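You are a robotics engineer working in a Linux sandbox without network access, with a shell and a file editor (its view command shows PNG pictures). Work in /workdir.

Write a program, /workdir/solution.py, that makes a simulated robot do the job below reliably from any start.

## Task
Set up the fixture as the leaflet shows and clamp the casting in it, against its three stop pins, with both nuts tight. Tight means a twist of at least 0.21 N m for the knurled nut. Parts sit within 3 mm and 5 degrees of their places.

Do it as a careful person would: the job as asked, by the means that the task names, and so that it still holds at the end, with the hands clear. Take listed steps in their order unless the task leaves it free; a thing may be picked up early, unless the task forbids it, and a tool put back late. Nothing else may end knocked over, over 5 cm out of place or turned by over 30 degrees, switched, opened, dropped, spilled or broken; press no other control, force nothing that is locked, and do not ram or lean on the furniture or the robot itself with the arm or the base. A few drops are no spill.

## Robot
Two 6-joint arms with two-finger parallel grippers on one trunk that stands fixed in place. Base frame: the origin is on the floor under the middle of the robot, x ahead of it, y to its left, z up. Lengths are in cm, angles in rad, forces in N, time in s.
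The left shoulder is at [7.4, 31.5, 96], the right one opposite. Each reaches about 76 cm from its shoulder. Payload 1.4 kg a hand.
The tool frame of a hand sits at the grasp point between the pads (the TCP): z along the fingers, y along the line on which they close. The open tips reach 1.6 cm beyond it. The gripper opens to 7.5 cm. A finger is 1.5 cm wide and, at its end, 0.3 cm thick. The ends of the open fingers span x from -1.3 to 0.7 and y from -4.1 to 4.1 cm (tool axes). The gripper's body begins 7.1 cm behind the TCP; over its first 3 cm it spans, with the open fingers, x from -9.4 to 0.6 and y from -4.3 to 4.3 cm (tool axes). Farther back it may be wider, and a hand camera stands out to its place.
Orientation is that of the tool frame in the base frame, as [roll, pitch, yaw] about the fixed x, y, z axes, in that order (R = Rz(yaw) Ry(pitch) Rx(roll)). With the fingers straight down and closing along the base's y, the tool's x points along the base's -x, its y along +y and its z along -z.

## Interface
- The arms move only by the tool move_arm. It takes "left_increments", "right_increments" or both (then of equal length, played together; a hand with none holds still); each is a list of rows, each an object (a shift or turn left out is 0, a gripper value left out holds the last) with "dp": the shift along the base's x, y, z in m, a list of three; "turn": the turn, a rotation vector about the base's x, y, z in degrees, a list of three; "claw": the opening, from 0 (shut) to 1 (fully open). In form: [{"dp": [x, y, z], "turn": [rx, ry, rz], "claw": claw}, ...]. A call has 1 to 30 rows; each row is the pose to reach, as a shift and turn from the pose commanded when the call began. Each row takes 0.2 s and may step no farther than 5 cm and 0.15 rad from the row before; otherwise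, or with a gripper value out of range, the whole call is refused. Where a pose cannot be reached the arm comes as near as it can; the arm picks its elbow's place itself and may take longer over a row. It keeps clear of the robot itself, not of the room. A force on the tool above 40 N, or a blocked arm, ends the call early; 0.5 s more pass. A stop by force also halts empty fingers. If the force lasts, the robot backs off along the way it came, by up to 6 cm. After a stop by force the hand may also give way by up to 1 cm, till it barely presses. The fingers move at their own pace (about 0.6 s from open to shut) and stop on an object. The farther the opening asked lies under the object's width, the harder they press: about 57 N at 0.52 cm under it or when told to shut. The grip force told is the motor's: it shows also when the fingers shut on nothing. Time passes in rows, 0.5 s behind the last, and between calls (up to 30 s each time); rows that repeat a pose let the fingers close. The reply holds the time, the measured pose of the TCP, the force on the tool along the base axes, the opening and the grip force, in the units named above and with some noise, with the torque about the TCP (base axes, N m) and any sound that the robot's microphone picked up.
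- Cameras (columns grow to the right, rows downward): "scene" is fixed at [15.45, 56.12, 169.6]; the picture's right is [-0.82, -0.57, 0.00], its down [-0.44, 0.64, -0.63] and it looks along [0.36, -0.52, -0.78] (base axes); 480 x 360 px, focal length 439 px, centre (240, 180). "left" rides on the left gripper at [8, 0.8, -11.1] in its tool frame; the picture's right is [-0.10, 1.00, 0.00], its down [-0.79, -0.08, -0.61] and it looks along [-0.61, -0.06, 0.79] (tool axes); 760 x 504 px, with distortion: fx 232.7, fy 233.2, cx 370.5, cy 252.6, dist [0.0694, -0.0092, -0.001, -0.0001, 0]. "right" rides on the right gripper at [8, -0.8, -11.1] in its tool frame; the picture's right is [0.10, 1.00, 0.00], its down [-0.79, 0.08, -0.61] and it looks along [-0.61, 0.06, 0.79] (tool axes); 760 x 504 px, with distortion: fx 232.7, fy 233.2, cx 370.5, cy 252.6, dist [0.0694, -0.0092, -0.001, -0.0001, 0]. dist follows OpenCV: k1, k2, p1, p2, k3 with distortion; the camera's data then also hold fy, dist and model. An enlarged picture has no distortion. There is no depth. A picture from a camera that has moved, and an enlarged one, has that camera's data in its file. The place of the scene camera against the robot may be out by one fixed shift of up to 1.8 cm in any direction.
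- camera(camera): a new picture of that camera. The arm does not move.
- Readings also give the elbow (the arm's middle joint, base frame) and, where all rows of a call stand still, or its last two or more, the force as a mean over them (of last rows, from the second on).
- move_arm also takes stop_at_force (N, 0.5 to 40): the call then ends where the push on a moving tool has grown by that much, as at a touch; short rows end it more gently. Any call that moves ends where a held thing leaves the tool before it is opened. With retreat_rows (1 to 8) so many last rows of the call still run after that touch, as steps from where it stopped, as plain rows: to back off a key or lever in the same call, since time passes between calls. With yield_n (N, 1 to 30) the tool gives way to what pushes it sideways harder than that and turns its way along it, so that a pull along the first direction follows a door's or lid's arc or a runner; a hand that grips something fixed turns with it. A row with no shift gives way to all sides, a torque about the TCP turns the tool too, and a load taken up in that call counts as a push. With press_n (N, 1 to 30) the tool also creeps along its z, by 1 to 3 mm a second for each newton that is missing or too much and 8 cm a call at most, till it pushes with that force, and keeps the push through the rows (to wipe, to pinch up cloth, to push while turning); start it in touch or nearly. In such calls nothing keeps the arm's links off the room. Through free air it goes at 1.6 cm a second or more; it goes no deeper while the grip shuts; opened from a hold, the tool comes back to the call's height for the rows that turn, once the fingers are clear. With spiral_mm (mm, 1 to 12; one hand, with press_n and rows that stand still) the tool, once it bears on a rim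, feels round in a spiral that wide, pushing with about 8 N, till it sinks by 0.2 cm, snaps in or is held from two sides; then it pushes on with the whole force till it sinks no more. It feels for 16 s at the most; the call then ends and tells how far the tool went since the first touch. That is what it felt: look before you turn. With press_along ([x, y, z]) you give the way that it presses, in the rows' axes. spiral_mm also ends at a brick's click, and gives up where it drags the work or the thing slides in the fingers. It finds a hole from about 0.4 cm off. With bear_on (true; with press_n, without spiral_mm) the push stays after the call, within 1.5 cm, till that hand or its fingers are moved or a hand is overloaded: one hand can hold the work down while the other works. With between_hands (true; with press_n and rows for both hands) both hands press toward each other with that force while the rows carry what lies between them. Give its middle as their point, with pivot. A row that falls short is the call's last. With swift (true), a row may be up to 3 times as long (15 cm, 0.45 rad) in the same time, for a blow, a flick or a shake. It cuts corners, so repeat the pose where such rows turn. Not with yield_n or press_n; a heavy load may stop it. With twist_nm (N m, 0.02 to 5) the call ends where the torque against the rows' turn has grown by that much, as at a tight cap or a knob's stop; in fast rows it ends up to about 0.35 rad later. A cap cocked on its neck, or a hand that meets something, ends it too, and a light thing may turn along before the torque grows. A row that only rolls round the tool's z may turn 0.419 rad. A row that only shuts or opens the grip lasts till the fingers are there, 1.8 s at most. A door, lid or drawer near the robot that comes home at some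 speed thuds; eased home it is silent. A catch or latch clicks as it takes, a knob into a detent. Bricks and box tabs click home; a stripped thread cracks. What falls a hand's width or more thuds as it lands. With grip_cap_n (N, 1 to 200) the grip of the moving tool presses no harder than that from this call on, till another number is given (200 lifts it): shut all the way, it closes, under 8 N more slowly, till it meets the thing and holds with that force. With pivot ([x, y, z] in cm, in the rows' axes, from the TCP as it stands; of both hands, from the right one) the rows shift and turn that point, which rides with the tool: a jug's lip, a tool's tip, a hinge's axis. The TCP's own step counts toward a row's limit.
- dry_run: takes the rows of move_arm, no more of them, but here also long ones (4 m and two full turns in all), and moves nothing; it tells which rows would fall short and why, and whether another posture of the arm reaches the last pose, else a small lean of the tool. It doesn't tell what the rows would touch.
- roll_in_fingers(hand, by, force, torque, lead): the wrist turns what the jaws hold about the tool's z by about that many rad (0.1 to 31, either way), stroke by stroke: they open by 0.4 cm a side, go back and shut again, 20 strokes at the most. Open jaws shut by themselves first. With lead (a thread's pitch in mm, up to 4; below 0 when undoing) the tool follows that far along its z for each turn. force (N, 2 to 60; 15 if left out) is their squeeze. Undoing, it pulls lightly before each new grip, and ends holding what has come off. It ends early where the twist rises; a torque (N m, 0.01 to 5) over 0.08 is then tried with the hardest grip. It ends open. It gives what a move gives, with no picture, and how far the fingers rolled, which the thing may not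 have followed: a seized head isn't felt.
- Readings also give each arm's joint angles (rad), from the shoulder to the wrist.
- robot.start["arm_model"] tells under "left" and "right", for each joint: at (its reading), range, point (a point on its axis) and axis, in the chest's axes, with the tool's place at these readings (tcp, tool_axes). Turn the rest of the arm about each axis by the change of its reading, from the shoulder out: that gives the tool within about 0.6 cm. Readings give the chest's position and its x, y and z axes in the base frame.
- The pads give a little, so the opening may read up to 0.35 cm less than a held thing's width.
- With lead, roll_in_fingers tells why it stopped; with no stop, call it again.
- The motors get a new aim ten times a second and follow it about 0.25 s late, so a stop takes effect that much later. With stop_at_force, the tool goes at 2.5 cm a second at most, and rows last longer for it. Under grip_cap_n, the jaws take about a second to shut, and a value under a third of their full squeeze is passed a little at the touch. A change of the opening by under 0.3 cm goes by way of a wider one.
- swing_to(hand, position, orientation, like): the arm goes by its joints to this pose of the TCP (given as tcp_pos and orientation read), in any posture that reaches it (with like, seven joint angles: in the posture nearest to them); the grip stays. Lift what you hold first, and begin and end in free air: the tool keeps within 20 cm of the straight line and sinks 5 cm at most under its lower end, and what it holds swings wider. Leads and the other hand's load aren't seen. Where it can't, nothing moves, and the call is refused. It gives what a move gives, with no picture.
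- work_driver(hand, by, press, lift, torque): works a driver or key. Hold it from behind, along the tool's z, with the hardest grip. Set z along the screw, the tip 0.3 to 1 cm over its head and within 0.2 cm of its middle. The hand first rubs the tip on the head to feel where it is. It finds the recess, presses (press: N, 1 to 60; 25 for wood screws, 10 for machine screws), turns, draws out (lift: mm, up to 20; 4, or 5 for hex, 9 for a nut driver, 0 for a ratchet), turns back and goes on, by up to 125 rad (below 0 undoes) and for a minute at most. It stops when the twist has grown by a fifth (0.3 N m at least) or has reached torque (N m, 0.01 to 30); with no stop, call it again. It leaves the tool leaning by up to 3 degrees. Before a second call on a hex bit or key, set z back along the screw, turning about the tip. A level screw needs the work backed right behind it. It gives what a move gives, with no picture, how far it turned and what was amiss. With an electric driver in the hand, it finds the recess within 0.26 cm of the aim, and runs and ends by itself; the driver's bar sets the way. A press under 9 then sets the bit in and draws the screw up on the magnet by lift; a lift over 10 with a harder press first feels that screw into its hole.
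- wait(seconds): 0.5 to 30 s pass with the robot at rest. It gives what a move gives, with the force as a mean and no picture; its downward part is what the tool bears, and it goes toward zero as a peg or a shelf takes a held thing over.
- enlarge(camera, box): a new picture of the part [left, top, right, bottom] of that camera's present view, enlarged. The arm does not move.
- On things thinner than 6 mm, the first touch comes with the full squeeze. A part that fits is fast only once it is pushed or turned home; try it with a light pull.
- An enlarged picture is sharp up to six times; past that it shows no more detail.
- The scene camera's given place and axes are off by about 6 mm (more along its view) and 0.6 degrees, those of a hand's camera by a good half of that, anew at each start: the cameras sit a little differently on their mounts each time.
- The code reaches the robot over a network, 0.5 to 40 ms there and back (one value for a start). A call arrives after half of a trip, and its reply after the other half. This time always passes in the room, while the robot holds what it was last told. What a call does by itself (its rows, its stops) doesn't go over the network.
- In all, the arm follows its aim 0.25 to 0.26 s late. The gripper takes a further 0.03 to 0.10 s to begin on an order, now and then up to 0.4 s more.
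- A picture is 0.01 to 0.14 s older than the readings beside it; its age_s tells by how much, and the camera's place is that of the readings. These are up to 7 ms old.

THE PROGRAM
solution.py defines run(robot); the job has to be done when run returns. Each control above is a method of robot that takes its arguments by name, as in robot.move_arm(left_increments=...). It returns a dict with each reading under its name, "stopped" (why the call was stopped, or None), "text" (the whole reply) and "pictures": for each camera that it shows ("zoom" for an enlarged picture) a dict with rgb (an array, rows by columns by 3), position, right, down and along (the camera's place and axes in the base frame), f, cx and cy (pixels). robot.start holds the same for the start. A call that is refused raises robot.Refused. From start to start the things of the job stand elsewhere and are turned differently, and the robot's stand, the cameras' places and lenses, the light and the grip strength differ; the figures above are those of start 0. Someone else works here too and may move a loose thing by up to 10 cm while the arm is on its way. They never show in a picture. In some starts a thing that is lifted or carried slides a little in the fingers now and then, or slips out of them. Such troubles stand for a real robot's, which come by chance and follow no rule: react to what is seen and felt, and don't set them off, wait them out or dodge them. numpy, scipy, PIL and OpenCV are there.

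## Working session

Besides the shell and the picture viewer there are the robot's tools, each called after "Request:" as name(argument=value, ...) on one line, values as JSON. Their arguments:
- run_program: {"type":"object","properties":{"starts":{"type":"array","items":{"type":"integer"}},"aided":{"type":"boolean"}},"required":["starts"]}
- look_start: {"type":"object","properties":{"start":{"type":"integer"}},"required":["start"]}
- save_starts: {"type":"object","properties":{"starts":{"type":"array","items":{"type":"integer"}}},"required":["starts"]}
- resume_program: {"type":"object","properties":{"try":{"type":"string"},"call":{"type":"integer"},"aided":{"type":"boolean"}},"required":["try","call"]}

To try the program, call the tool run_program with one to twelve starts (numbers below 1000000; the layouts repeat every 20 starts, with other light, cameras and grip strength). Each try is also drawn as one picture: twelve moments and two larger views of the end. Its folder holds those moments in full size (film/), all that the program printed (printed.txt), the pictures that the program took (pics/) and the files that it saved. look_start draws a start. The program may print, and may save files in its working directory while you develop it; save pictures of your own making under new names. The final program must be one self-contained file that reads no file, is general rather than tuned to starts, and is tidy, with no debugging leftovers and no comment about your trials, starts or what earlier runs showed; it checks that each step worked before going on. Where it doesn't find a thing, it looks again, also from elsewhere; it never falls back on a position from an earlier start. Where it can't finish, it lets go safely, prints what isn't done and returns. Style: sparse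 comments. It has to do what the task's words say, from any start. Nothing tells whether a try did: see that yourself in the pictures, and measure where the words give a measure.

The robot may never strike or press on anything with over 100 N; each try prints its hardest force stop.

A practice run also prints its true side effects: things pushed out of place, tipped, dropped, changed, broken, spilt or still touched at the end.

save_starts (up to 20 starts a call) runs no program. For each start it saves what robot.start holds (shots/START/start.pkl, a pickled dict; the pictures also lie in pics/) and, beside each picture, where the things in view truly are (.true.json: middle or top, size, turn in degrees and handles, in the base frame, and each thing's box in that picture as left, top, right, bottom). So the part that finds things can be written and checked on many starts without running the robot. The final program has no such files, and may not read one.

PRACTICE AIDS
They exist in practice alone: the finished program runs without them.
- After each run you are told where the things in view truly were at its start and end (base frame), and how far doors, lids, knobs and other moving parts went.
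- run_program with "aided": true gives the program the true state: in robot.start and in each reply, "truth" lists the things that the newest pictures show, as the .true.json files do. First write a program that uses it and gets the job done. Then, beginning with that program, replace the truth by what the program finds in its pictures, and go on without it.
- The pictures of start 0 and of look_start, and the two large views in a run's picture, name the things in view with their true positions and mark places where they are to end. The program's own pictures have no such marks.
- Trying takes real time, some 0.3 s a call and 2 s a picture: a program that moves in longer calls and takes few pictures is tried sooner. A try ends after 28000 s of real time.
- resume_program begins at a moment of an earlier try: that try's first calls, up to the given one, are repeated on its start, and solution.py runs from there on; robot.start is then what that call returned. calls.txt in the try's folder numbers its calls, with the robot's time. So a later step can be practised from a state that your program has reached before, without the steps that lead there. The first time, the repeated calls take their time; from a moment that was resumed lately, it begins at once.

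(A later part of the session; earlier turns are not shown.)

```bash
cd /workdir; cat src/d_parts.py
```

```text
# ---------------------------------------------------------------- the fixture and its parts

BENCH = -2.0
BENCH_TOP = Body([box((-18, -56, BENCH - 9), (26, 56, BENCH))], Pose())  # the part of it that is within reach
HOLES = {'rest pad': [(3.9, 3.5), (0.0, -6.0), (-3.9, 3.5)],
         'stop pin': [(5.785, -5.5), (5.785, 7.2), (-2.0, -9.28)],
         'heel post': [(9.8, 3.5), (-9.8, 3.5)]}
PAINT = {'rest pad': (230, 190, 60), 'stop pin': (235, 235, 235), 'heel post': (200, 50, 50)}
RING = (0.935, 1.26)
LABEL = rectangle(-10.8, -9.2, -8.0, -1.0)
STUDS = [(6.9, 3.5), (-6.9, 3.5)]
STUD_TOP = 6.35
STUD_RIM = 6.2
THREAD_START = STUD_TOP - 0.8
SPIGOT = 1.4
TRAY_RIM = 2.25
PLATE = Body([Prism(rectangle(-11.93, 11.93, -12.44, 12.44), BENCH, 0, marks=[
    LABEL[::-1], *(circle(x, y, radius)[::way] for holes in HOLES.values() for x, y in holes
                   for radius, way in zip(RING, (1, -1)))])], Pose())
STUD = [Lathe([(0, 0), (0.39, 0), (0.39, STUD_TOP - 0.15), (0.245, STUD_TOP), (0, STUD_TOP)])]
BOLT = [Lathe([(0, 0), (0.66, 0), (0.66, 0.86), (0, 0.86)])]
BOLTS = list(itertools.product((-10.47, 10.47), (-10.97, 10.97)))


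def rectified(view, middle, steps):
    return sample(view.rgb, view.project(middle + np.stack(np.meshgrid(steps, steps, [0]), -1)[:, :, 0]))


def spot_rings(view, plate):
    """The painted rings found near where the plate's pose puts them, and their pixels."""
    radii = np.hypot(*np.meshgrid(*[np.arange(-9, 10) / 6] * 2))
    pattern = np.exp(-((radii - np.mean(RING)) / 0.25) ** 2).astype(np.float32)
    rings, pixels = [], []
    for ring in np.c_[np.vstack(list(HOLES.values())), np.zeros(8)]:
        flat = rectified(view, plate(ring), np.arange(-20, 21) / 6).max(2).astype(np.float32)
        _, score, _, peak = cv2.minMaxLoc(cv2.matchTemplate(flat, pattern, cv2.TM_CCOEFF_NORMED))
        if score > 0.55:
            rings.append(ring)
            pixels.append(view.project(plate(ring) + vec(peak[0] - 11, peak[1] - 11, 0) / 6))
    return np.array(rings), np.array(pixels)


def spot_plate(view, middle, half, yaws):
    """The plate's likeliest pose near a point, from the picture rectified to the plate's height."""
    def detail(image):
        image = image.astype(np.float32)
        return cv2.GaussianBlur(image, (0, 0), 1.3) - cv2.GaussianBlur(image, (0, 0), 4)

    steps = np.arange(-half - 18, half + 18, 1 / 3)
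    flat = detail(rectified(view, middle, steps))
    paint = [(PLATE.solids[0].outline, (50, 50, 50)), (LABEL, (220, 220, 220))]
    for name, holes in HOLES.items():
        paint += [(circle(x, y, r), c) for x, y in holes for r, c in ((RING[1], PAINT[name]), (RING[0], (50, 50, 50)))]
    best = []
    for yaw in yaws:
        drawing = np.full((432, 432, 3), 120, np.uint8)
        for polygon, colour in paint:
            cv2.fillPoly(drawing, [np.int32((polygon @ yawed(yaw)[:2, :2].T + 18) * 12 + 2)], colour)
        pattern = detail(cv2.resize(drawing, (108, 108), interpolation=cv2.INTER_AREA))
        _, score, _, (i, j) = cv2.minMaxLoc(cv2.matchTemplate(flat, pattern, cv2.TM_CCOEFF_NORMED))
        best.append((score, yaw, i, j))
    score, yaw, i, j = max(best)
    return score, Pose(middle + vec(steps[i] + 18, steps[j] + 18, 0), yawed(yaw))


class Hold:
    """A place on a part's axis to take it by, with the fingers shutting across the axis or along it."""

    def __init__(self, height, width, lengthwise=False):
        self.point, self.width, self.lengthwise = height * Z, width, lengthwise


class Kind:
    """A kind of part. Its origin lies in the face that it rests on, under the place it is held by.

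    Standing, it is taken by the first of its holds (height, width), with the fingertips at the grip's height.
    It is supplied at one of the rests' heights and one of the turns. It rights itself from
    the steady lean, and once dropped it may lie tipped by any of the tumbles' angles.
    """

    def __init__(self, name, count, solids, tint, spots, holds, grip, rests, steady, tumbles,
                 turns=(0,), weight=0.0, balance=(0, 0, 0)):
        self.name, self.count, self.solids, self.tint, self.spots = name, count, solids, tint, spots
        self.width, self.grip = holds[0][1], grip
        self.rests, self.steady, self.tumbles, self.turns = rests, steady, tumbles, turns
        self.weight, self.balance = weight, vec(*balance)
        self.round = len(turns) == 1
        self.skin = Body(solids, Pose()).wires()
        self.head = self.skin[self.skin[:, 2] >= 0]
        self.low, self.high = self.skin[:, 2].min(), self.skin[:, 2].max()
        self.size = np.ptp(self.skin, axis=0).max()
        self.holds = [Hold(*hold) for hold in holds] + [Hold((self.low + self.high) / 2, self.high - self.low, True)]
        self.frame = 0.6 * self.size + (5 if tint == 'black' else 0)

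    def lying(self, spot, axes):
        """The pose in which it rests on a level face, with these axes and its middle over a spot."""
        points = self.skin @ axes.T
        return Pose(spot - vec(*(points.min(0) + points.max(0))[:2] / 2, points[:, 2].min()), axes)

    def ways_to_lie(self, spot, tips):
        yaws = np.linspace(0, 360, int(min(8 * self.size, 60)), endpoint=False)
        return [self.lying(spot, yawed(yaw) @ rot(X * np.radians(tip)))
                for tip in tips for yaw in (yaws[:1] if self.round and tip % 180 == 0 else yaws)]

    def straightening(self, axes, lengthwise):
        """The turn that shutting fingers give it, for its axes in the tool's frame."""
        if self.round and not lengthwise:
            return turn_onto(axes[:, 2], axes[:, 2] * vec(1, 0, 1) + 1e-6 * X)
        line = axes[:, 2 if lengthwise else 1]
        return turn_onto(line * np.copysign(1, line[1]), Y)

    def shows_in(self, view, pose):
        """Whether the picture has this kind's colour where the pose puts it."""
        colour = view.colour(pose(self.spots))
        if colour is None:
            return False
        red, green, blue = colour + 8.0
        tints = {'red': np.log(red / green) / 0.64, 'blue': np.log(blue / red) / 0.44,
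                 'yellow': np.log(min(red, green) / blue) / 0.37}
        if self.tint in tints:
            return tints[self.tint] > 0.5
        return max(tints.values()) < 1 and (self.tint == 'grey' or colour.mean() < 0.6 * view.bright)


def peg(*profile):
    return [Lathe([(0, -SPIGOT), (0.36, -SPIGOT), (0.485, 0.15 - SPIGOT), (0.485, 0), *profile])]


def ring_of(radius, height):
    return np.c_[circle(0, 0, radius, 12), np.full(12, height)]


def slot(x):
    return rounded([(x - 0.69, 4.6, 0.67), (x + 0.69, 4.6, 0.67), (x + 0.69, 10.2, 0.34), (x - 0.69, 10.2, 0.34)])


BOSS = vec(0, -4.95, 0)
BY_SPIGOT = (-0.85, 0.97)
PAD = Kind('rest pad', 3, peg((0.9, 0), (0.9, 1.38), (0, 1.38)), 'yellow', ring_of(0.4, 0.8),
           holds=[(0.7, 1.8), BY_SPIGOT], grip=0.45, rests=[0.0], steady=0, tumbles=(0, 90, 180))
PIN = Kind('stop pin', 3, peg((0.7, 0), (0.7, 3.54), (0.37, 4.0), (0, 4.0)), 'grey', ring_of(0.4, 2.0),
           holds=[(1.8, 1.4), (0.5, 1.4), (3.0, 1.4), BY_SPIGOT], grip=1.9, rests=[0.0], steady=0, tumbles=(0, 90))
POST = Kind('heel post', 2, peg((0.9, 0), (0.9, 2.97), (0.3, 2.97), (0.3, 3.46), (0.18, 3.6), (0, 3.6)),
            'red', ring_of(0.4, 1.5),
            holds=[(1.5, 1.8), (0.4, 1.8), (2.6, 1.8), BY_SPIGOT], grip=1.3, rests=[0.0], steady=0, tumbles=(0, 90))
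WASHER = Kind('washer', 2, [Lathe([(0.495, 0), (1.085, 0), (1.145, 0.06), (1.145, 0.54), (1.085, 0.6), (0.495, 0.6),
                                   (0.435, 0.54), (0.435, 0.06)])], 'grey', ring_of(0.8, 0.6),
              holds=[(0.3, 2.3)], grip=0.05, rests=[-0.2, BENCH + 0.8], steady=45, tumbles=(0, 35))
NUT = Kind('knurled nut', 2, [Lathe([(0.44, 0), (0.87, 0), (0.87, 0.6), (1.475, 0.6), (1.475, 1.78), (0.47, 1.78)])],
           'black', ring_of(0.9, 1.8),
           holds=[(1.2, 3.0)], grip=0.65, rests=[BENCH], steady=15, tumbles=(0, 45, 90, 180))
STRAP = Kind('strap', 2, [Prism([(3.85, -1.1), (3.85, 1.1), (-2.25, 1.1), (-3.85, 0.6), (-3.85, -0.6), (-2.25, -1.1)],
                                0, 1.2, [circle(0, 0, 0.5), circle(2.85, 0, 0.42)])], 'blue', ring_of(0.8, 1.2),
             holds=[(0.6, 2.2)], grip=0.35, rests=[-0.4], steady=45, tumbles=(0, 90),
             turns=range(-24, 25, 8), weight=1.2)
CASTING = Kind('casting', 1, [
    Prism(rounded([(-4.96, -8.48, 1.4), (4.96, -8.48, 1.35), (4.96, 8.4, 1.2), (1.81, 8.4, 0.88), (0.78, 6.56, 0),
                   (-4.96, 6.0, 0.5)]) - BOSS[:2], 0, 1.53, [slot(2.0), slot(-2.0)]),
    Lathe([(0.9, 1.53), (2.25, 1.53), (1.97, 4.52), (0.91, 4.52)])], 'grey', ring_of(3.0, 1.6),
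    holds=[(3.1, 4.3)], grip=2.4, rests=[BENCH], steady=0, tumbles=(0,), turns=range(-20, 21, 5),
    weight=6.7, balance=(0.15, 3.6, 1.1))
SUPPLY = {'left': [PAD, PIN, POST, WASHER, NUT], 'right': [CASTING, STRAP]}


class Thing(Body):
    def __init__(self, kind, pose):
        super().__init__(kind.solids, pose)
        self.kind = kind

    @property
    def middle(self):
        return self.corners().mean(0)

    @property
    def heights(self):
        return self.pose(self.kind.skin)[:, 2]

    @property
    def cover(self):
        """What hides an upright part's spigot, if it has one."""
        return [box_under(self.pose.p[2] - 0.2)] if self.pose.lean < 10 else []

    def overlaps(self, other, view):
        """Whether two finds fill the same space or the same spot of a picture."""
        return (min(a.distance(b.pose(b.kind.spots)).min() for a, b in ((self, other), (other, self))) < 0.15
                or norm(view.project(self.middle) - view.project(other.middle)) < 0.6 * view.scale(self.middle))


# ---------------------------------------------------------------- the hand

OPENING = 7.5
PINCH = vec(0.2, 0, 1.6)
DOWN = np.diag([-1.0, 1.0, -1.0])
FINGER = [(1.6, -0.55, 0.5, 0.28), (-1.18, -3.1, 0.55, 0.75), (-3.8, -5.9, 0.55, 1.83), (-6.5, -9.4, 0.6, 3.0)]
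FINGER_EDGES = [((0.452, 0, 1.603), (-0.8, -0.039, 1.327), 8), ((-0.8, -0.039, 1.327), (-3.44, 0.087, -1.67), 22),
                ((0.452, 0, 1.603), (0.52, 0.265, 1.618), 4), ((0.52, 0.265, 1.618), (0.538, 0.744, -1.176), 18),
                ((0.538, 0.744, -1.176), (0.554, 1.827, -3.82), 22)]


@functools.lru_cache
def hand_solids(opening):
    fingers = [Hull(np.array([(x, side * (opening / 2 + y), z) for z, back, front, thick in FINGER[k:k + 2]
                              for x in (back, front) for y in (0, thick)]))
               for side in (1, -1) for k in range(3)]
    return fingers + [box((-9.4, -4.5, -18), (0.6, 4.5, -6.5))]


def finger_edges(opening):
    return joined((mirror * (np.linspace(a, b, count + 6)[3:-3] + Y * opening / 2),
                   np.tile(mirror * unit(np.subtract(b, a)), (count, 1)))
                  for mirror in (vec(1, 1, 1), vec(1, -1, 1)) for a, b, count in FINGER_EDGES)


def attitude(heading, tilt):
    """The tool's axes with the fingers pointing down and, by the tilt, toward the heading."""
    return yawed(heading) @ rot(-Y * np.radians(tilt)) @ DOWN


def pinching(point, heading, tilt):
    return Pose(point, attitude(heading, tilt)) * Pose(-PINCH)
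```

```bash
cd /workdir; cat src/e_arm.py
```

```text
# ---------------------------------------------------------------- the arms

JOINTS = [0, 1, 3, 4, 5, 6]
STIFFNESS = vec(80, 80, 80, 20, 10, 10) * 100
FRICTION = np.radians([0.28, 0.8, 0.45, 0.42, 0.38, 0.32])
SCATTER = np.radians([0.08, 0.16, 0.35, 0.26, 0.11, 0.07])
BACKLASH = np.radians([0.155, 0, 0, 0, 0, 0])
ELBOW_BENT = 0.72  # a straighter arm sways in a way that the readings do not show


class Chain:
    """An arm's six joints, from the robot's own model."""

    def __init__(self, model, chest):
        self.home = np.array(model['at'])[JOINTS]
        self.low, self.high = np.array(model['range'])[JOINTS].T + vec(0.07, -0.07)[:, None]
        self.low[2] = ELBOW_BENT
        self.points = chest(np.array(model['point'])[JOINTS])
        self.axes = unit(np.array(model['axis'])[JOINTS]) @ chest.R.T
        self.tool = chest * Pose(model['tcp'], frame(*model['tool_axes']))

    def forward(self, angles):
        """The tool's pose and its Jacobian."""
        link, axes, points = Pose(), np.zeros((6, 3)), np.zeros((6, 3))
        for k, turn in enumerate(self.axes * (angles - self.home)[:, None]):
            axes[k], points[k] = link.R @ self.axes[k], link(self.points[k])
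            matrix = rot(turn)
            link = link * Pose(self.points[k] - matrix @ self.points[k], matrix)
        pose = link * self.tool
        return pose, np.vstack([np.cross(axes, pose.p - points).T, axes.T])

    def solve(self, goal, angles):
        """The joint angles nearest to a pose, and what they miss it by. The place counts most."""
        weights = vec(1, 1, 1, 6, 6, 6)
        for _ in range(40):
            pose, jacobian = self.forward(angles)
            miss, jacobian = pose.to(goal) * weights, jacobian * weights[:, None]
            free = np.ones(6)
            for _ in range(2):
                used = jacobian * free
                step = np.linalg.solve(used.T @ used + 0.3 * np.eye(6), used.T @ miss)
                free *= ~((angles <= self.low) & (step < 0) | (angles >= self.high) & (step > 0))
                if free.all():
                    break
            if np.abs(step).max() < 2e-5:
                break
            angles = np.clip(angles + step / max(1, np.abs(step).max() / 0.3), self.low, self.high)
        return angles, norm(miss)


class Friction:
    """How far each joint's aim has to lead it before it moves: a middle and a half width."""

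    def __init__(self):
        self.state = np.c_[np.zeros(6), FRICTION]
        self.spread = np.diag([0.3, 0.3]) ** 2 * FRICTION[:, None, None] ** 2

    def lead(self, way):
        return self.state[:, 0] + way * self.state[:, 1]

    def learn(self, way, lead, travel):
        drift = np.diag([0.03 ** 2 + 0.15 ** 2 * travel, 0.02 ** 2 + 0.08 ** 2 * travel])
        self.spread += drift * FRICTION[:, None, None] ** 2
        for k in np.flatnonzero(way):
            row = vec(1, way[k])
            gain = self.spread[k] @ row / (row @ self.spread[k] @ row + (1.2 * SCATTER[k]) ** 2)
            self.state[k] += gain * np.clip(lead[k] - row @ self.state[k], -3 * SCATTER[k], 3 * SCATTER[k])
            self.spread[k] -= np.outer(gain, row @ self.spread[k])
        self.state[:, 1] = np.clip(self.state[:, 1], 0.5 * FRICTION, 2.5 * FRICTION)


class Arm:
    """Moves an arm in the plate's frame. Pictures of the plate correct what the motors read."""

    def __init__(self, robot, side, base):
        start = robot.start
        self.robot, self.side, self.base = robot, side, base
        self.sign = 1 if side == 'left' else -1
        self.chain = Chain(start['arm_model'][side], Pose(start['chest position'], frame(*start['chest axes'])))
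        self.reading = start
        self.motors = self.read_motors()
        self.aim, self.lag, self.adrift = self.motors.copy(), np.zeros(6), True
        self.friction = Friction()
        self.opening = OPENING
        self.camera = Camera(robot, side)
        self.mount = self.read_pose().inverse() * self.camera.first_pose
        self.casing = [box(vec(7.6, 0.8 * self.sign - 1.4, -13.6), vec(10.5, 0.8 * self.sign + 1.4, -10.7)),
                       box(vec(0, 0.8 * self.sign - 0.7, -16), vec(9.5, 0.8 * self.sign + 0.7, -12))]
        # Errors: six joint offsets, six sags, then the shift and turn of the base.
        self.errors = np.zeros(12)
        self.spread = np.diag(np.r_[np.radians([0.5, 0.7, 0.7, 2, 2, 2, 0.01, 0.8, 0.8, 1.5, 1.5, 1.5]),
                                    1.5, 1.5, 1.5, np.radians([0.3, 0.3, 2])] ** 2)
        self.held, self.in_hand, self.clasp, self.load = None, None, 0.0, 0.0
        self.other = None

    def read(self, name):
        return np.array(self.reading[f'{self.side}_{name}'], float)

    @property
    def width(self):
        return float(self.read('gripper_width'))

    def read_pose(self):
        return Pose(self.read('tcp_pos'), Rotation.from_euler('xyz', self.read('orientation')).as_matrix())

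    def read_motors(self):
        """The joint angles, refined by the tool's place, which is told with more digits."""
        angles = self.read('joint angles')[JOINTS]
        pose, jacobian = self.chain.forward(angles)
        slopes = jacobian[:3]
        return angles + slopes.T @ np.linalg.solve(slopes @ slopes.T + 400 * np.eye(3), self.read('tcp_pos') - pose.p)

    def error_terms(self, angles):
        return np.c_[np.eye(6), np.diag(self.chain.forward(angles)[1][2] / vec(50, 50, 50, 20, 20, 20))]

    @property
    def angles(self):
        return self.motors + self.lag + self.error_terms(self.motors) @ self.errors

    @property
    def pose(self):
        return self.base * self.chain.forward(self.angles)[0]

    def jacobian(self, point, angles=None):
        """How the joints shift and turn a point of the tool's frame."""
        pose, jacobian = self.chain.forward(self.angles if angles is None else angles)
        shift, turn = self.base.R @ jacobian[:3], self.base.R @ jacobian[3:]
        return np.vstack([shift + np.cross(turn.T, self.base.R @ pose.R @ point).T, turn])

    def hand(self, pose=None, opening=None):
        opening = self.width if opening is None else opening
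        return Body(hand_solids(round(opening, 1)) + self.casing, pose or self.pose)

    def solve(self, goal, start=None):
        return self.chain.solve(self.base.inverse() * goal, self.angles if start is None else start)

    def facing(self, point):
        """The heading from the shoulder to a point."""
        return bearing(point - self.base(self.chain.points[0]))

    # -- pictures

    def look(self, point=None, half_width=None):
        return self.camera.view(self.pose * self.mount, point, half_width)

    def doubt(self, camera):
        """How the errors move the camera, and the spread of its pose."""
        lever = np.cross(np.eye(3), camera.p - self.base.p).T
        slopes = np.c_[self.jacobian(self.mount.p) @ self.error_terms(self.motors),
                       np.block([[np.eye(3), lever], [np.zeros((3, 3)), np.eye(3)]])]
        return slopes, slopes @ self.spread @ slopes.T + np.diag([0.005] * 3 + [0.0003] * 3) ** 2

    def correct(self, camera, change, remaining):
        """Takes in a measured change to the camera's pose, with the spread that remains."""
        slopes, spread = self.doubt(camera)
        gain = self.spread @ slopes.T @ np.linalg.inv(spread)
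        self.spread -= gain @ (spread - remaining) @ gain.T
        update = gain @ change
        self.errors += update[:12]
        self.base = self.base.moved(update[12:15], update[15:])

    def unsettle(self, degrees):
        self.spread[:6, :6] += np.diag(np.radians(degrees * vec(0.4, 0.4, 0.4, 1, 1, 1)) ** 2)

    # -- motion

    def call(self, control, **arguments):
        """Works a control. Both arms take the readings, as an arm at rest creeps."""
        reading = getattr(self.robot, control)(**arguments)
        self.take_reading(reading)
        self.other.take_reading(reading)

    def take_reading(self, reading):
        self.reading = reading
        moved = self.read_motors() - self.motors
        self.motors = self.motors + moved
        self.lag = np.clip(self.lag - moved, -BACKLASH, BACKLASH)
        self.unsettle(0.03 + 0.6 * np.sqrt(norm(moved)) * min(1, 10 * norm(moved)))

    def anchor(self):
        """Commands the present pose outright, so that later increments start from a known pose."""
        aim = self.motors + self.friction.lead(0) + self.bearing_lead(self.angles, None)
        pose = self.chain.forward(aim)[0]
        try:
            self.call('swing_to', hand=self.side, position=list(pose.p), like=list(np.insert(aim, 2, 0)),
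                      orientation=list(Rotation.from_matrix(pose.R).as_euler('xyz')))
            self.aim, self.adrift = aim, False
        except self.robot.Refused:
            pass

    def play(self, aims, **options):
        start = self.chain.forward(self.aim)[0]
        changes = [start.to(self.chain.forward(aim)[0]) for aim in aims]
        rows = [{'dp': list(change[:3] / 100), 'turn': list(np.degrees(change[3:])),
                 'claw': float(np.clip(self.opening / OPENING, 0, 1))} for change in changes]
        self.call('move_arm', **{f'{self.side}_increments': rows}, **options)
        ended = self.reading['stopped'] or 'out of reach' in self.reading['text']
        self.aim = self.motors + self.friction.lead(0) if ended else aims[-1]
        self.adrift |= bool(ended)
        if self.held and self.width < self.clasp - 0.6:
            self.clasp = self.width
            raise Lost(f'the {self.held.kind.name} has slipped in the fingers')
        return not ended

    def send(self, aims, opening=None, **options):
        """Plays a list of joint aims. Tells whether it got through them without a stop."""
        if opening is not None:
            self.opening, aims = opening, [self.aim] + aims
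        aims, balked = self.spaced(aims), False
        while aims:
            if self.play(aims[:30], **options):
                aims = aims[30:]
            elif self.reading['stopped'] or balked:
                return False
            else:
                self.anchor()
                nearest = np.linalg.norm(np.array(aims[:30]) - self.aim, axis=1).argmin()
                aims, balked = self.spaced(aims[nearest:]), True
        return True

    def bearing_lead(self, angles, push):
        """The lead that carries the load and makes a push: a point of the tool's frame and its wrench."""
        torque = np.zeros(6)
        if self.load:
            torque += self.jacobian(self.in_hand(self.held.kind.balance), angles)[2] * self.load
        if push:
            torque += self.jacobian(push[0], angles).T @ np.pad(push[1], (0, 6 - len(push[1])))
        return torque / STIFFNESS

    def drive(self, path, touching=False, push=None, opening=None, **options):
        """Leads the joints along a path of angles, with friction and backlash taken up ahead."""
        before, start, lag, way, aims = self.angles, self.motors, self.lag, np.zeros(6), []
        offset = self.error_terms(self.motors) @ self.errors
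        for angles in path:
            way = np.clip(way + (angles - before) / (0.6 * SCATTER), -1, 1)
            lag = np.where(np.abs(way) == 1, -way * BACKLASH, lag)
            offset = self.error_terms(angles - offset) @ self.errors
            before, bearing_lead = angles, self.bearing_lead(angles, push)
            aims.append(angles - offset - lag + self.friction.lead(way) + bearing_lead)
        if not self.send(aims + aims[-1:], opening, **options):
            return False
        if not touching and not push:
            slid = (np.abs(way) == 1) & ((np.abs(self.motors - start) > 0.5 * SCATTER) | (np.abs(path[-1] - self.angles) > SCATTER))
            self.friction.learn(way * slid, self.aim - self.motors - bearing_lead, norm(self.motors - start))
        return True

    def relax(self, opening=None):
        """Takes all push off the tool where it stands."""
        self.drive([self.angles], touching=True, opening=opening)

    def wiggle(self, push, degrees):
        """Rocks the wrist round in a small circle while pushing."""
        middle = self.motors + self.friction.lead(vec(0, 1, 0, 0, 0, 0)) + self.bearing_lead(self.angles, push)
        size = self.friction.state[:, 1] + np.radians(degrees) * vec(0, 0, 0, 1, 1.6, 0)
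        self.send([middle + size * vec(0, 0, 0, np.cos(angle), np.sin(angle), 0)
                   for angle in np.arange(7) * np.pi / 3] + [middle])

    def spaced(self, aims):
        """The aims, with more between them where a step is too long for a row."""
        done, pending = [self.aim], list(aims)
        while pending:
            step = self.chain.forward(done[-1])[0].to(self.chain.forward(pending[0])[0])
            if norm(step[:3]) > 4.5 or norm(step[3:]) > 0.147:
                pending.insert(0, (done[-1] + pending[0]) / 2)
            else:
                done.append(pending.pop(0))
        return done[1:]

    def line(self, goal, step=1.5, start=None):
        """Joint angles along a straight line."""
        path = [self.angles if start is None else start]
        first = self.base * self.chain.forward(path[0])[0]
        change = first.to(goal)
        count = 1 + int(max(norm(change[:3]) / step, norm(change[3:]) / 0.1))
        for share in np.arange(1, count + 1) / count:
            path.append(self.solve(first.moved(share * change[:3], share * change[3:]), path[-1])[0])
        return path[1:]

    def go(self, goal, step=1.5, **options):
        return self.drive(self.line(goal, step), **options)

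    def easy_posture(self, point):
        """Joint angles at a point with the wrist far from its limits, to start a solution from."""
        return self.solve(pinching(point, self.facing(point), 35))[0]

    def route(self, goal, height):
        """Joint angles that lead up to a height, across and down to a goal."""
        here, above = self.pose, goal.moved(Z * max(height - goal.p[2], 0))
        path = self.line(here.moved(Z * max(height - here.p[2], 0)), 2.5)
        over = self.solve(above, self.easy_posture(above.p))[0]
        for angles in np.linspace(path[-1], over, 2 + int(max(np.abs(over - path[-1]) * vec(16, 16, 12, 10, 10, 10))))[1:]:
            pose = self.base * self.chain.forward(angles)[0]
            dip = height - 1 - pose.p[2]
            path.append(self.solve(pose.moved(dip * Z), angles)[0] if dip > 0 else angles)
        return path + self.line(goal, 2.0, over)

    def travel(self, goal, height, opening=None):
        for _ in range(3):
            if self.adrift:
                if self.pose.p[2] < height:
                    self.go(self.pose.moved((height - self.pose.p[2]) * Z), touching=True)
                self.anchor()
            if self.drive(self.route(goal, height), opening=opening):
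                return
        raise Trouble(f'the {self.side} arm is blocked')

    def follow(self, poses, **options):
        path = [self.angles]
        for pose in poses:
            path.append(self.solve(pose, path[-1])[0])
        return self.drive(path[1:], **options)

    def miss(self, goal, point):
        here = self.pose
        return np.r_[goal(point) - here(point), here.to(goal)[3:]]

    def nudge(self, goal, point, tolerance):
        """One fine step toward a pose, by the joints that make it most surely.

        The tolerance holds for the shift of a point of the tool's frame and for the turn.
        """
        miss, jacobian = self.miss(goal, point) / tolerance, self.jacobian(point) / tolerance[:, None]
        leverage = np.linalg.norm(jacobian, axis=0)
        options = []
        for free in itertools.product((0, 1), repeat=6):
            used = jacobian * free
            step = np.linalg.solve(used.T @ used + np.diag((0.1 * leverage) ** 2), used.T @ miss)
            doubt = np.hypot(0.6 * SCATTER + 0.3 * BACKLASH, 0.1 * step) * free
            options.append((norm(used @ step - miss) ** 2 + norm(leverage * doubt) ** 2, free, step))
        _, free, step = min(options)
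        return any(free) and self.drive([self.angles + step])

    def settle(self, goal, point, tolerance):
        """Takes fine steps toward a pose till it is reached or the hand is blocked."""
        stalls = 0
        for slack in np.geomspace(1, 2, 14):
            miss = self.miss(goal, point)
            share = np.abs(miss / tolerance / slack)
            if norm(share[:2]) < 1.2 and share[2:].max() < 1.5 or stalls > 1 or not self.nudge(goal, point, tolerance):
                break
            stalls += norm(self.miss(goal, point)[:3]) > max(0.35, norm(miss[:3]) - 0.05) and norm(miss[:3]) > 0.35

    def grip(self, opening, **options):
        self.send([self.aim], opening, **options)
        return self.width
```

```bash
cd /workdir; cat src/f_sight.py src/g_hands.py
```

```text
# ---------------------------------------------------------------- what is where

WORKPLACE = vec(48, 0, 76)
VIEWPOINTS = [(42, 27, 96), (44, 14, 94), (40, 38, 94), (49, 22, 93), (35, 20, 96)]
LOOKOUT = (28, 27, 100)


def distinct(found, view, least):
    """The best finds that do not overlap."""
    things = []
    for merit, thing in sorted(found, key=lambda entry: -entry[0]):
        if merit > least and not any(thing.overlaps(other, view) for other in things):
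            things.append(thing)
    return things


class Cell:
    """The two arms and all that is known about the bench."""

    def __init__(self, robot):
        self.robot = robot
        self.left, self.right = (Arm(robot, side, Pose(-WORKPLACE)) for side in ('left', 'right'))
        self.left.other, self.right.other = self.right, self.left
        self.studs = [Body(STUD, Pose((x, y, 0))) for x, y in STUDS]
        self.bolts = [Body(BOLT, Pose((x, y, 0))) for x, y in BOLTS]
        self.loose, self.placed, self.blocks, self.landmarks = [], [], [PLATE], list(self.studs)
        self.scene, self.scene_pose = Camera(robot, 'scene'), None

    def bodies(self, *but):
        return [body for body in self.studs + self.bolts + self.placed + self.loose if not any(body is b for b in but)]

    def screens(self, arm, *but):
        """All that can hide something from a hand's camera."""
        if arm.held:
            arm.held.pose = arm.pose * arm.in_hand
        hand = arm.hand()
        hand.solids = hand.solids[:6]
        return [hand] + self.bodies(*but) + [held for held in [arm.held] if held and held not in but]

    def calibrate(self, arm, view):
        """Finds from the fingers' outlines how the camera sits on the hand."""
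        points, tangents = finger_edges(arm.width)
        shifts = np.mgrid[-1:1:0.06, -1:1:0.06, -1.8:1.81:0.15].reshape(3, -1).T
        scores = agreement(view, edge_field(view.tone, 2.5), points, tangents, -shifts @ arm.mount.R.T, arm.mount)

        def model(values, _):
            return points, tangents, arm.mount * Pose(values[:3], rot(values[3:])), None

        fit = fit_edges(view, model, [0.3, 0.3, 0.6] + [0.004] * 3, reaches(7), np.r_[shifts[scores.argmax()], 0, 0, 0])
        if fit.support > 0.6:
            arm.mount = model(fit.values, None)[2]
        view.pose = arm.pose * arm.mount
        return fit.support > 0.6

    def sight_plate(self, arm, view, search):
        """Fits the camera's pose to what the view shows of the plate and of what stands on it."""
        camera, screens = arm.pose * arm.mount, self.screens(arm)
        root = np.linalg.cholesky(arm.doubt(camera)[1])
        near = np.clip(view.on_plane(view.size / 2, 0)[0], -12, 12)
        spacing = float(np.clip(6 / view.scale(near), 0.15, 0.4))

        def model(values, frozen):
            pose = camera.moved(*np.split(root @ values, 2))
            if not frozen:
                points, tangents = PLATE.edges(pose.p, spacing, screens, 0.15)
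                curves = [(points[points[:, 2] == 0], tangents[points[:, 2] == 0])]
                for body in self.landmarks:
                    points, tangents = body.edges(pose.p, spacing, [s for s in screens if s is not body], 0.1)
                    curves.append((body.pose(points[points[:, 2] > 0.1]), tangents[points[:, 2] > 0.1] @ body.pose.R.T))
                frozen = joined(curves)
            return *frozen, pose, frozen

        start = np.zeros(6)
        blur = norm(np.c_[np.eye(3), np.cross(np.eye(3), near - camera.p).T] @ root)
        if search or blur > 0.35:
            view.pose = camera
            rings, pixels = spot_rings(view, spot_plate(view, vec(0, 0, 0), 6, range(-9, 10, 3))[1] if search else Pose())
            if len(rings) > 2:
                start, blur = least_squares(
                    lambda v: np.r_[(view.project(rings, camera.moved(*np.split(root @ v, 2))) - pixels).ravel()
                                    / (0.1 * view.scale(near)), 0.3 * v], start, loss='soft_l1').x, 0.12
        fit = fit_edges(view, model, np.ones(6), reaches((0.15 + 2 * blur) * view.scale(near)), start, painted=True)
        return Fit(root @ fit.values, root @ fit.spread @ root.T, fit.support * (fit.count > 40), fit.count)

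    def locate(self, arm, view):
        """Corrects the arm's and the view's pose. More error is allowed for only if that fits clearly better."""
        spread, fits = arm.spread.copy(), []
        for slack, search, margin in ((0, False, -1), (0.6, False, 0.06), (0, True, 0.15), (1.5, False, 0.15), (0, True, 0.15)):
            arm.unsettle(slack)
            fits.append(self.sight_plate(arm, view, search))
            if fits[-1].support > max(0.53, fits[0].support + margin):
                arm.correct(arm.pose * arm.mount, fits[-1].values, fits[-1].spread)
                view.pose = arm.pose * arm.mount
                return True
        arm.spread = spread
        return False

    def take_viewpoint(self, arm, place, tilt=15):
        """Takes the open hand to a place, which is given for the left arm in the robot's frame."""
        point = arm.base(vec(1, arm.sign, 1) * place)
        if norm(arm.pose(PINCH) - point) > 2.5:
            arm.travel(pinching(point, arm.facing(point), tilt), min(point[2] - 3, 17), OPENING)

    def park(self, arm):
        self.take_viewpoint(arm, LOOKOUT, 25)

    def locate_from_afar(self, arm):
        return self.locate(arm, arm.look(vec(0, 0, 0), 20))

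    def locate_from_above(self, arm):
        point = vec(0, 0, 16)
        arm.travel(pinching(point, arm.facing(point) / 2, 25), 15)
        return self.locate(arm, arm.look(vec(-2, 0, 0), 26))

    def find_plate(self, arm):
        calibrated, guess = False, arm.base
        for place in VIEWPOINTS:
            arm.base = guess
            self.take_viewpoint(arm, place)
            calibrated = calibrated or self.calibrate(arm, arm.look(arm.pose(0.5 * Z), 6.5))
            score, plate = spot_plate(arm.look(), vec(0, 0, 0), 12, range(-180, 180, 5))
            arm.base = plate.inverse() * arm.base
            if score > 0.25 and calibrated and self.locate_from_above(arm):
                return
        raise Trouble(f'the {arm.side} hand does not find the plate')

    def find_scene_camera(self):
        """Finds from the plate where the scene camera truly stands."""
        self.scene_pose = self.left.base * self.scene.first_pose
        view = self.scene.view(self.scene_pose, vec(0, 0, 0), 24)
        plate = Body(PLATE.solids, Pose(spot_plate(view, vec(0, 0, 0), 5, [0])[1].p))
        fit = fit_body(view, plate, plate.pose.p, view.pose.R * vec(0.4, 0.4, 2), 0.012 * np.eye(3), [], 0.6)
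        if fit.support > 0.35:
            self.scene_pose = fit.pose.inverse() * self.scene_pose

    @property
    def walls(self):
        """The plate and the tray as far as they can hide something that lies beside them."""
        return [Body(block.solids, block.pose.moved(-0.3 * Z)) for block in self.blocks]

    def fit_thing(self, arm, view, thing, shift, lift, lean, *but):
        """Fits a resting thing. A lying one is also tried to either side, as its gleam can pass for its edge."""
        if thing.pose.lean > 10:
            lean = max(lean, 0.1)
        screens = self.screens(arm, thing, *but) + (thing.cover or self.walls)

        def fitted(pose, reach):
            turns = pose.R * vec(lean, lean, 1e-4 if thing.kind.round else 0.08)
            return fit_body(view, Body(thing.solids, pose), pose(Z * thing.kind.grip), np.diag([shift, shift, lift]),
                            turns, screens, reach)

        fits = [fitted(thing.pose, 0.25)]
        if thing.pose.lean > 50 and 0.42 < fits[0].support < 0.78:
            side = unit(np.cross(thing.pose.R[:, 2], view.pose.p - thing.middle))
            fits += [fitted(fits[0].pose.moved(offset * side), 0.15) for offset in (-0.3, 0.3)]
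        best = max(fits, key=lambda fit: fit.support)
        if not thing.kind.shows_in(view, best.pose):
            best.support = 0.0
        return best

    def candidates(self, arm, view, kind, poses, half, step, lift, apart=1.0, others=(), known=()):
        """Fits a kind at its likeliest poses in a view, but not on known bodies. Gives merits and things."""
        field, found, tried = edge_field(view.tone, 1.0), [], []
        for pose in likely_poses(view, kind.solids, poses, half, step * max(1, kind.size / 4) ** 0.5, others):
            thing = Thing(kind, pose)
            middle = thing.middle
            beyond = middle[None] + 3 * unit(middle - view.pose.p)
            if (any(norm(middle - point) < apart and axis @ pose.R[:, 2] > 0.96 for point, axis in tried)
                    or not kind.shows_in(view, pose) or any(body.hides(beyond, view.pose.p, 0.45)[0] for body in known)):
                continue
            tried.append((middle, pose.R[:, 2]))
            fit = self.fit_thing(arm, view, thing, max(lift, 0.3), lift, 0.01 + 0.1 * (lift - 0.1))
            thing.pose = fit.pose
            points, tangents = thing.edges(view.pose.p, 0.15, others)
            if fit.support and len(points):
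                shown = 1 - share_hidden(thing.pose(kind.head), view.pose.p, self.walls)
                likeness = agreement(view, field, fit.pose(points), tangents @ fit.pose.R.T, np.zeros((1, 3)), even=0.9)
                slant = np.sin(2 * np.radians(fit.pose.lean)) ** 2
                found.append((fit.support * min(1, 0.3 + 1.5 * shown) + likeness[0] - 0.25 * slant, thing))
            if len(tried) > 7:
                break
        return found

    def survey(self, arm):
        """Notes the things on an arm's side of the plate that stand as they are supplied."""
        self.take_viewpoint(arm, VIEWPOINTS[0])
        self.locate_from_afar(arm)
        middle, found = vec(-2, 30 * arm.sign, 0), []
        view = arm.look(middle - vec(2.5, 0, 1), 22.5)
        step = float(np.clip(2 / view.scale(middle), 0.08, 0.2))
        for kind in SUPPLY[arm.side]:
            for rest in kind.rests:
                poses = [Pose(middle + rest * Z, yawed(turn)) for turn in kind.turns]
                found += self.candidates(arm, view, kind, poses, 17, step, 0.1, others=[box_under(rest - 0.1)])
        things = distinct(found, view, 0.95)
        things = [thing for kind in SUPPLY[arm.side] for thing in [t for t in things if t.kind is kind][:kind.count]]
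        self.loose += sorted(things, key=lambda thing: (round(thing.pose.p[0] / 4), abs(thing.pose.p[1])))
        pegs = np.array([thing.pose.p for thing in things if thing.kind.name in HOLES])
        if len(pegs):
            (x0, y0, _), (x1, y1, _) = pegs.min(0) - TRAY_RIM, pegs.max(0) + TRAY_RIM
            self.blocks.append(Body([Prism(rectangle(x0, x1, y0, y1), BENCH, 0)], Pose()))

    def find_again(self, arm, thing, within):
        """Measures a loose thing from close by. Tells whether it is still there."""
        kind = thing.kind
        view = arm.look(thing.middle, kind.frame + within + 1.8)
        poses = [thing.pose]
        if within > 0.5:
            poses = likely_poses(view, kind.solids, poses, within, 0.08, thing.cover)[:3]
        fits = [self.fit_thing(arm, view, Thing(kind, pose), 0.5, 0.4, 0.025, thing) for pose in poses]
        best = max(fits, key=lambda fit: fit.support, default=None)
        if best is None or best.support < 0.42:
            return False
        thing.pose = best.pose
        return True

    def fit_held(self, arm, view, search=False):
        """Measures how the held thing sits in the fingers. A search also finds it after a slide."""
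        thing, tool = arm.held, arm.pose
        thing.pose = tool * arm.in_hand
        screens, pinch = self.screens(arm, thing), tool(PINCH)
        sag = 0.06 if thing.kind is CASTING else 0.015

        def fitted(pose, loose):
            return fit_body(view, Body(thing.solids, pose), pinch, tool.R * vec(0.1 * loose, 0.07, 0.1 * loose),
                            tool.R * vec(sag, 0.03 * loose, sag), screens, 0.1 + 0.08 * loose)

        ray = unit(pinch - view.pose.p)
        best = max((fitted(thing.pose.moved(depth * ray), 1) for depth in ((0, -0.35, 0.35) if search else (0,))),
                   key=lambda fit: fit.support)
        if search and best.support < 0.85 or best.support < 0.45:
            field = edge_field(view.tone, max(0.05 * view.scale(pinch), 0.7))
            shifts = np.mgrid[-1.2:1.21:0.08, 0:1, -1.2:1.21:0.08].reshape(3, -1).T @ tool.R.T
            guesses = []
            for turn in np.radians(range(-24, 25, 6)):
                pose = thing.pose.turned_about(pinch, tool.R[:, 1] * turn)
                points, tangents = Body(thing.solids, pose).edges(view.pose.p, thing.kind.size / 25, screens[:1])
                scores = agreement(view, field, pose(points), tangents @ pose.R.T, shifts)
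                guesses.append((scores.max(), pose.moved(shifts[scores.argmax()])))
            for _, pose in sorted(guesses, key=lambda guess: -guess[0])[:2]:
                fit = fitted(pose, 3)
                fit.support -= 0.06 + 0.4 * norm(thing.pose.to(fit.pose)[3:])
                best = max(best, fit, key=lambda fit: fit.support)
        if best.support > 0.45:
            thing.pose, arm.in_hand = best.pose, tool.inverse() * best.pose
        return best.support > 0.45

# ---------------------------------------------------------------- picking and placing

CARRY = 13.0
FINE = np.r_[0.055, 0.055, 0.12, np.radians([1.3, 1.3, 1.3])]
ROUGH = np.r_[0.1, 0.1, 0.07, np.radians([1.2, 1.2, 1.5])]
SEARCH = [(0, 0), (0, 0), (0, 0), (0.17, 0), (-0.17, 0), (0, 0.17), (0, -0.17), (0, 0), (0.3, 0), (-0.3, 0)]


class Stance:
    """How the hand stands at a thing: the fingers' heading and tilt, and how wide they open."""

    def __init__(self, heading, tilt, opening, merit):
        self.heading, self.tilt, self.opening, self.merit = heading, tilt, opening, merit


class Handler(Cell):
    def obstacles(self, point, *but):
        """Points on what stands round a point, and on the rims of the plate and the tray if it lies below them."""
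        rims = [trace(block.solids[0].outline, 0, 0.5)[0] for block in self.blocks if point[2] < -0.3]
        wires = [body.wires() for body in self.bodies(*but) if norm(body.pose.p - point) < 24]
        return np.vstack(rims + wires + [point - 50 * Z])

    def stance(self, arm, thing, pose, headings, tilt, obstacles):
        """The stance at a thing's pose that leaves the most reach, room and sight."""
        kind, options = thing.kind, []
        point = pose(Z * kind.grip)
        angles = arm.easy_posture(point)
        for heading in headings:
            tool = pinching(point, heading, tilt)
            low, miss = arm.solve(tool, angles)
            if miss < 0.05:
                high, miss = arm.solve(tool.moved(4 * Z), low)
                low[2] = min(low[2], high[2])
            merit = -5 * miss - 0.003 * abs(wrap(heading - arm.facing(point))) - 2 * max(0, 0.85 - low[2])
            if miss > 0.2:
                options.append(Stance(heading, tilt, kind.width + 1.2, merit - 1))
                continue
            eye = (tool.moved(1.5 * Z) * arm.mount).p
            near = pose(np.c_[circle(0, 0, 0.6, 6), np.zeros(6)])
            merit -= 0.5 * max([body.hides(near, eye, 0).mean() for body in self.bodies(thing)
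                                if body.distance(pose.p) > 0.6], default=0)
            room = {spare: min(arm.hand(tool, min(kind.width + spare, OPENING)).distance(obstacles).min(), 0.8)
                    for spare in (0, 1.2, 2.0)}
            spare = 2.0 if room[2.0] > 0.6 else 1.2
            options.append(Stance(heading, tilt, min(kind.width + spare, OPENING), merit + min(room[0], room[spare])))
        return max(options, key=lambda stance: stance.merit)

    def plan(self, arm, thing, seat, flip=0):
        """The stances at a thing and at its seat. They share their tilt."""
        ends, plans = [], []
        for pose in (thing.pose, seat):
            headings = arm.facing(pose.p) + np.arange(-45, 46, 15) if thing.kind.round else [wrap(pose.yaw + flip)]
            ends.append((pose, headings, self.obstacles(pose.p, thing)))
        for tilt in range(8, 45, 3):
            plans.append([self.stance(arm, thing, pose, headings, tilt, obstacles) for pose, headings, obstacles in ends])
            if min(stance.merit for stance in plans[-1]) > 0.68:
                break
        return max(plans, key=lambda plan: min(stance.merit for stance in plan) - 0.003 * plan[0].tilt)

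    def hidden(self, arm, thing, tool):
        """How much of a thing would be screened from the camera, with the tool at a pose."""
        return share_hidden(thing.pose(thing.kind.head), (tool * arm.mount).p, self.bodies(thing) + self.walls)

    def take(self, arm, thing, tool, opening, hold, press=0.0):
        """Takes up a loose thing with the tool at a pose, which follows the thing as it is seen better."""
        kind, first = thing.kind, thing.pose
        top = thing.heights.max() - tool(PINCH)[2]

        def grasp(lift):
            turned = tool.turned_about(first(hold.point), Z * first.to(thing.pose)[5])
            return turned.moved(thing.pose(hold.point) - first(hold.point) + lift * Z)

        self.park(arm.other)
        lifts = [top + lift for lift, most in ((2.5, 0.4), (5, 0.4), (7.5, 0.4), (10, 0.6))
                 if self.hidden(arm, thing, grasp(top + lift)) < most]
        arm.travel(grasp(min(lifts, default=top + 2.5)), CARRY, opening)
        if not lifts:
            self.locate_from_afar(arm)
        elif not self.find_again(arm, thing, 1.8):
            return False
        over = grasp(top + 0.7)
        arm.drive(arm.line(over) + arm.line(grasp(0.6), 0.8, arm.solve(over)[0]))
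        if self.hidden(arm, thing, arm.pose) < 0.4 and not self.find_again(arm, thing, 0.4):
            return False
        arm.settle(grasp(0), PINCH, ROUGH)
        if press:
            arm.go(grasp(0), push=(PINCH, -press * Z))
        in_hand = arm.pose.inverse() * thing.pose
        if abs(arm.grip(0) - hold.width + 0.15) > 0.5:
            arm.grip(opening)
            return False
        in_hand = in_hand.turned_about(in_hand(hold.point), kind.straightening(in_hand.R, hold.lengthwise))
        in_hand = in_hand.moved(-Y * in_hand(hold.point)[1])
        self.loose.remove(thing)
        arm.held, arm.in_hand, arm.clasp, arm.load = thing, in_hand, arm.width, kind.weight
        arm.go(arm.pose.moved(2.5 * Z), 0.7, touching=True)
        return True

    def pick(self, arm, thing, stance):
        tool = pinching(thing.pose(Z * thing.kind.grip), stance.heading, stance.tilt)
        return self.take(arm, thing, tool, stance.opening, thing.kind.holds[0])

    def carrying(self, arm, seat, stance):
        """The tool's pose that has the held thing at a seat."""
        if not arm.held.kind.round:
            return seat * arm.in_hand.inverse()
        axes = attitude(stance.heading, stance.tilt)
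        axes = rot(turn_onto(axes @ arm.in_hand.R[:, 2], Z)) @ axes
        return Pose(seat.p - axes @ arm.in_hand.p, axes)

    def watch(self, arm, margin=3.5, search=False):
        """Measures the plate and the held thing in one picture."""
        thing = arm.held
        thing.pose = arm.pose * arm.in_hand
        view = arm.look(thing.middle - 0.5 * Z, thing.kind.frame + margin)
        seen = self.locate(arm, view)
        return self.fit_held(arm, view, search) and seen

    def bring(self, arm, seat, stance, lift):
        """Carries the held thing to a height over a seat, and checks how it sits in the fingers."""
        for higher in (0, 2, 4):
            arm.travel(self.carrying(arm, seat.moved((lift + higher) * Z), stance), CARRY)
            if self.watch(arm, 9, search=True):
                return
        raise Trouble(f'the {arm.held.kind.name} is not seen in the fingers')

    def line_up(self, arm, pose, stance):
        """Brings the held thing to a pose, by eye."""
        for _ in range(4):
            seen = self.watch(arm)
            goal, tip = self.carrying(arm, pose, stance), arm.in_hand(Z * arm.held.kind.low)
            near = norm(arm.miss(goal, tip)[:3]) < 0.3
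            arm.settle(goal, tip, FINE)
            if seen and near:
                return

    def lift_of(self, arm, seat):
        return (arm.pose * arm.in_hand).p[2] - seat.p[2]

    def sink(self, arm, seat, stance, entry):
        """Presses the held thing toward its seat for as long as it goes. Gives the height that is left."""
        lift = self.lift_of(arm, seat)
        for _ in range(4):
            if lift < 0.2:
                break
            push = arm.in_hand(Z * arm.held.kind.low), -(1.5 + arm.load) * Z
            arm.go(self.carrying(arm, seat.moved((0.1 if lift < entry - 0.5 else lift - 0.15) * Z), stance), 0.6, push=push)
            if self.lift_of(arm, seat) > max(lift - 0.4, 0.2):
                arm.wiggle(push, 0.7)
            before, lift = lift, self.lift_of(arm, seat)
            if lift > before - 0.15:
                break
        return lift

    def enter(self, arm, seat, stance, entry):
        """Gets the held thing into its hole or onto its stud, which it meets at the entry's height over the seat."""
        self.bring(arm, seat, stance, entry + 2.2)
        bias = np.zeros(3)
        for offset in SEARCH:
            aim = seat.moved(bias + yawed(stance.heading) @ vec(*offset, 0))
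            arm.go(self.carrying(arm, aim.moved((entry + 0.45) * Z), stance), 0.6, touching=True)
            self.line_up(arm, aim.moved((entry + 0.3) * Z), stance)
            arm.go(self.carrying(arm, aim.moved((entry - 0.2) * Z), stance), 0.3, touching=True)
            self.sink(arm, aim, stance, entry)
            arm.relax()
            seen, lift = self.watch(arm), self.lift_of(arm, seat)
            if lift < min(entry - 0.45, 0.8):
                return
            if seen and lift > entry - 0.45:
                # It stands on the rim, so its height is known, and with that its distance from the camera.
                ray = unit((arm.pose * arm.in_hand)(Z * arm.held.kind.low) - (arm.pose * arm.mount).p)
                bias = ray / min(ray[2], -0.5) * np.clip(lift - entry + 0.05, -0.15, 0.15)
        raise Trouble(f'the {arm.held.kind.name} does not go into its place')

    def let_go(self, arm, opening):
        thing, arm.load = arm.held, 0.0
        arm.relax()
        thing.pose, arm.held = arm.pose * arm.in_hand, None
        arm.grip(opening)
        arm.go(arm.pose.moved(max(thing.heights.max() - arm.pose(PINCH)[2] + 1, 2.5) * Z), 0.8)
        return thing

    def inspect(self, arm, thing, lifts):
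        """Measures a placed thing, which may stand higher than thought. Gives its pose if it is seen."""
        seat = thing.pose
        view = arm.look(thing.middle, thing.kind.frame + 5)
        self.locate(arm, view)
        fits = [self.fit_thing(arm, view, Thing(thing.kind, seat.moved(lift * Z)), 0.1, 0.25, 0.02, thing)
                for lift in lifts]
        best = max(fits, key=lambda fit: fit.support - 0.1 * abs(fit.pose.p[2] - seat.p[2]))
        return best.pose if best.support > 0.5 else None

    def release(self, arm, seat, stance, tolerance):
        """Lets go of the held thing and makes sure, from other sides if need be, that it is in its seat."""
        thing, seen = self.let_go(arm, stance.opening), None
        thing.pose = seat
        self.placed.append(thing)
        for turn in (0, -20, 20):
            if turn:
                point = vec(*seat.p[:2], 9)
                arm.travel(pinching(point, arm.facing(point) + turn, stance.tilt), 9)
            seen = self.inspect(arm, thing, (0, 0.5, 1.0)) or seen
            if seen and (np.abs(seat.to(seen)) < tolerance).all():
                if thing.kind is CASTING:
                    thing.pose = Pose((*seen.p[:2], seat.p[2]), yawed(seen.yaw))
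                if thing.kind in (PIN, POST, CASTING):
                    self.landmarks.append(thing)
                return
        self.placed.remove(thing)
        if seen:
            self.loose.insert(0, Thing(thing.kind, seen))
        raise Trouble(f'the {thing.kind.name} does not sit in its place')
```

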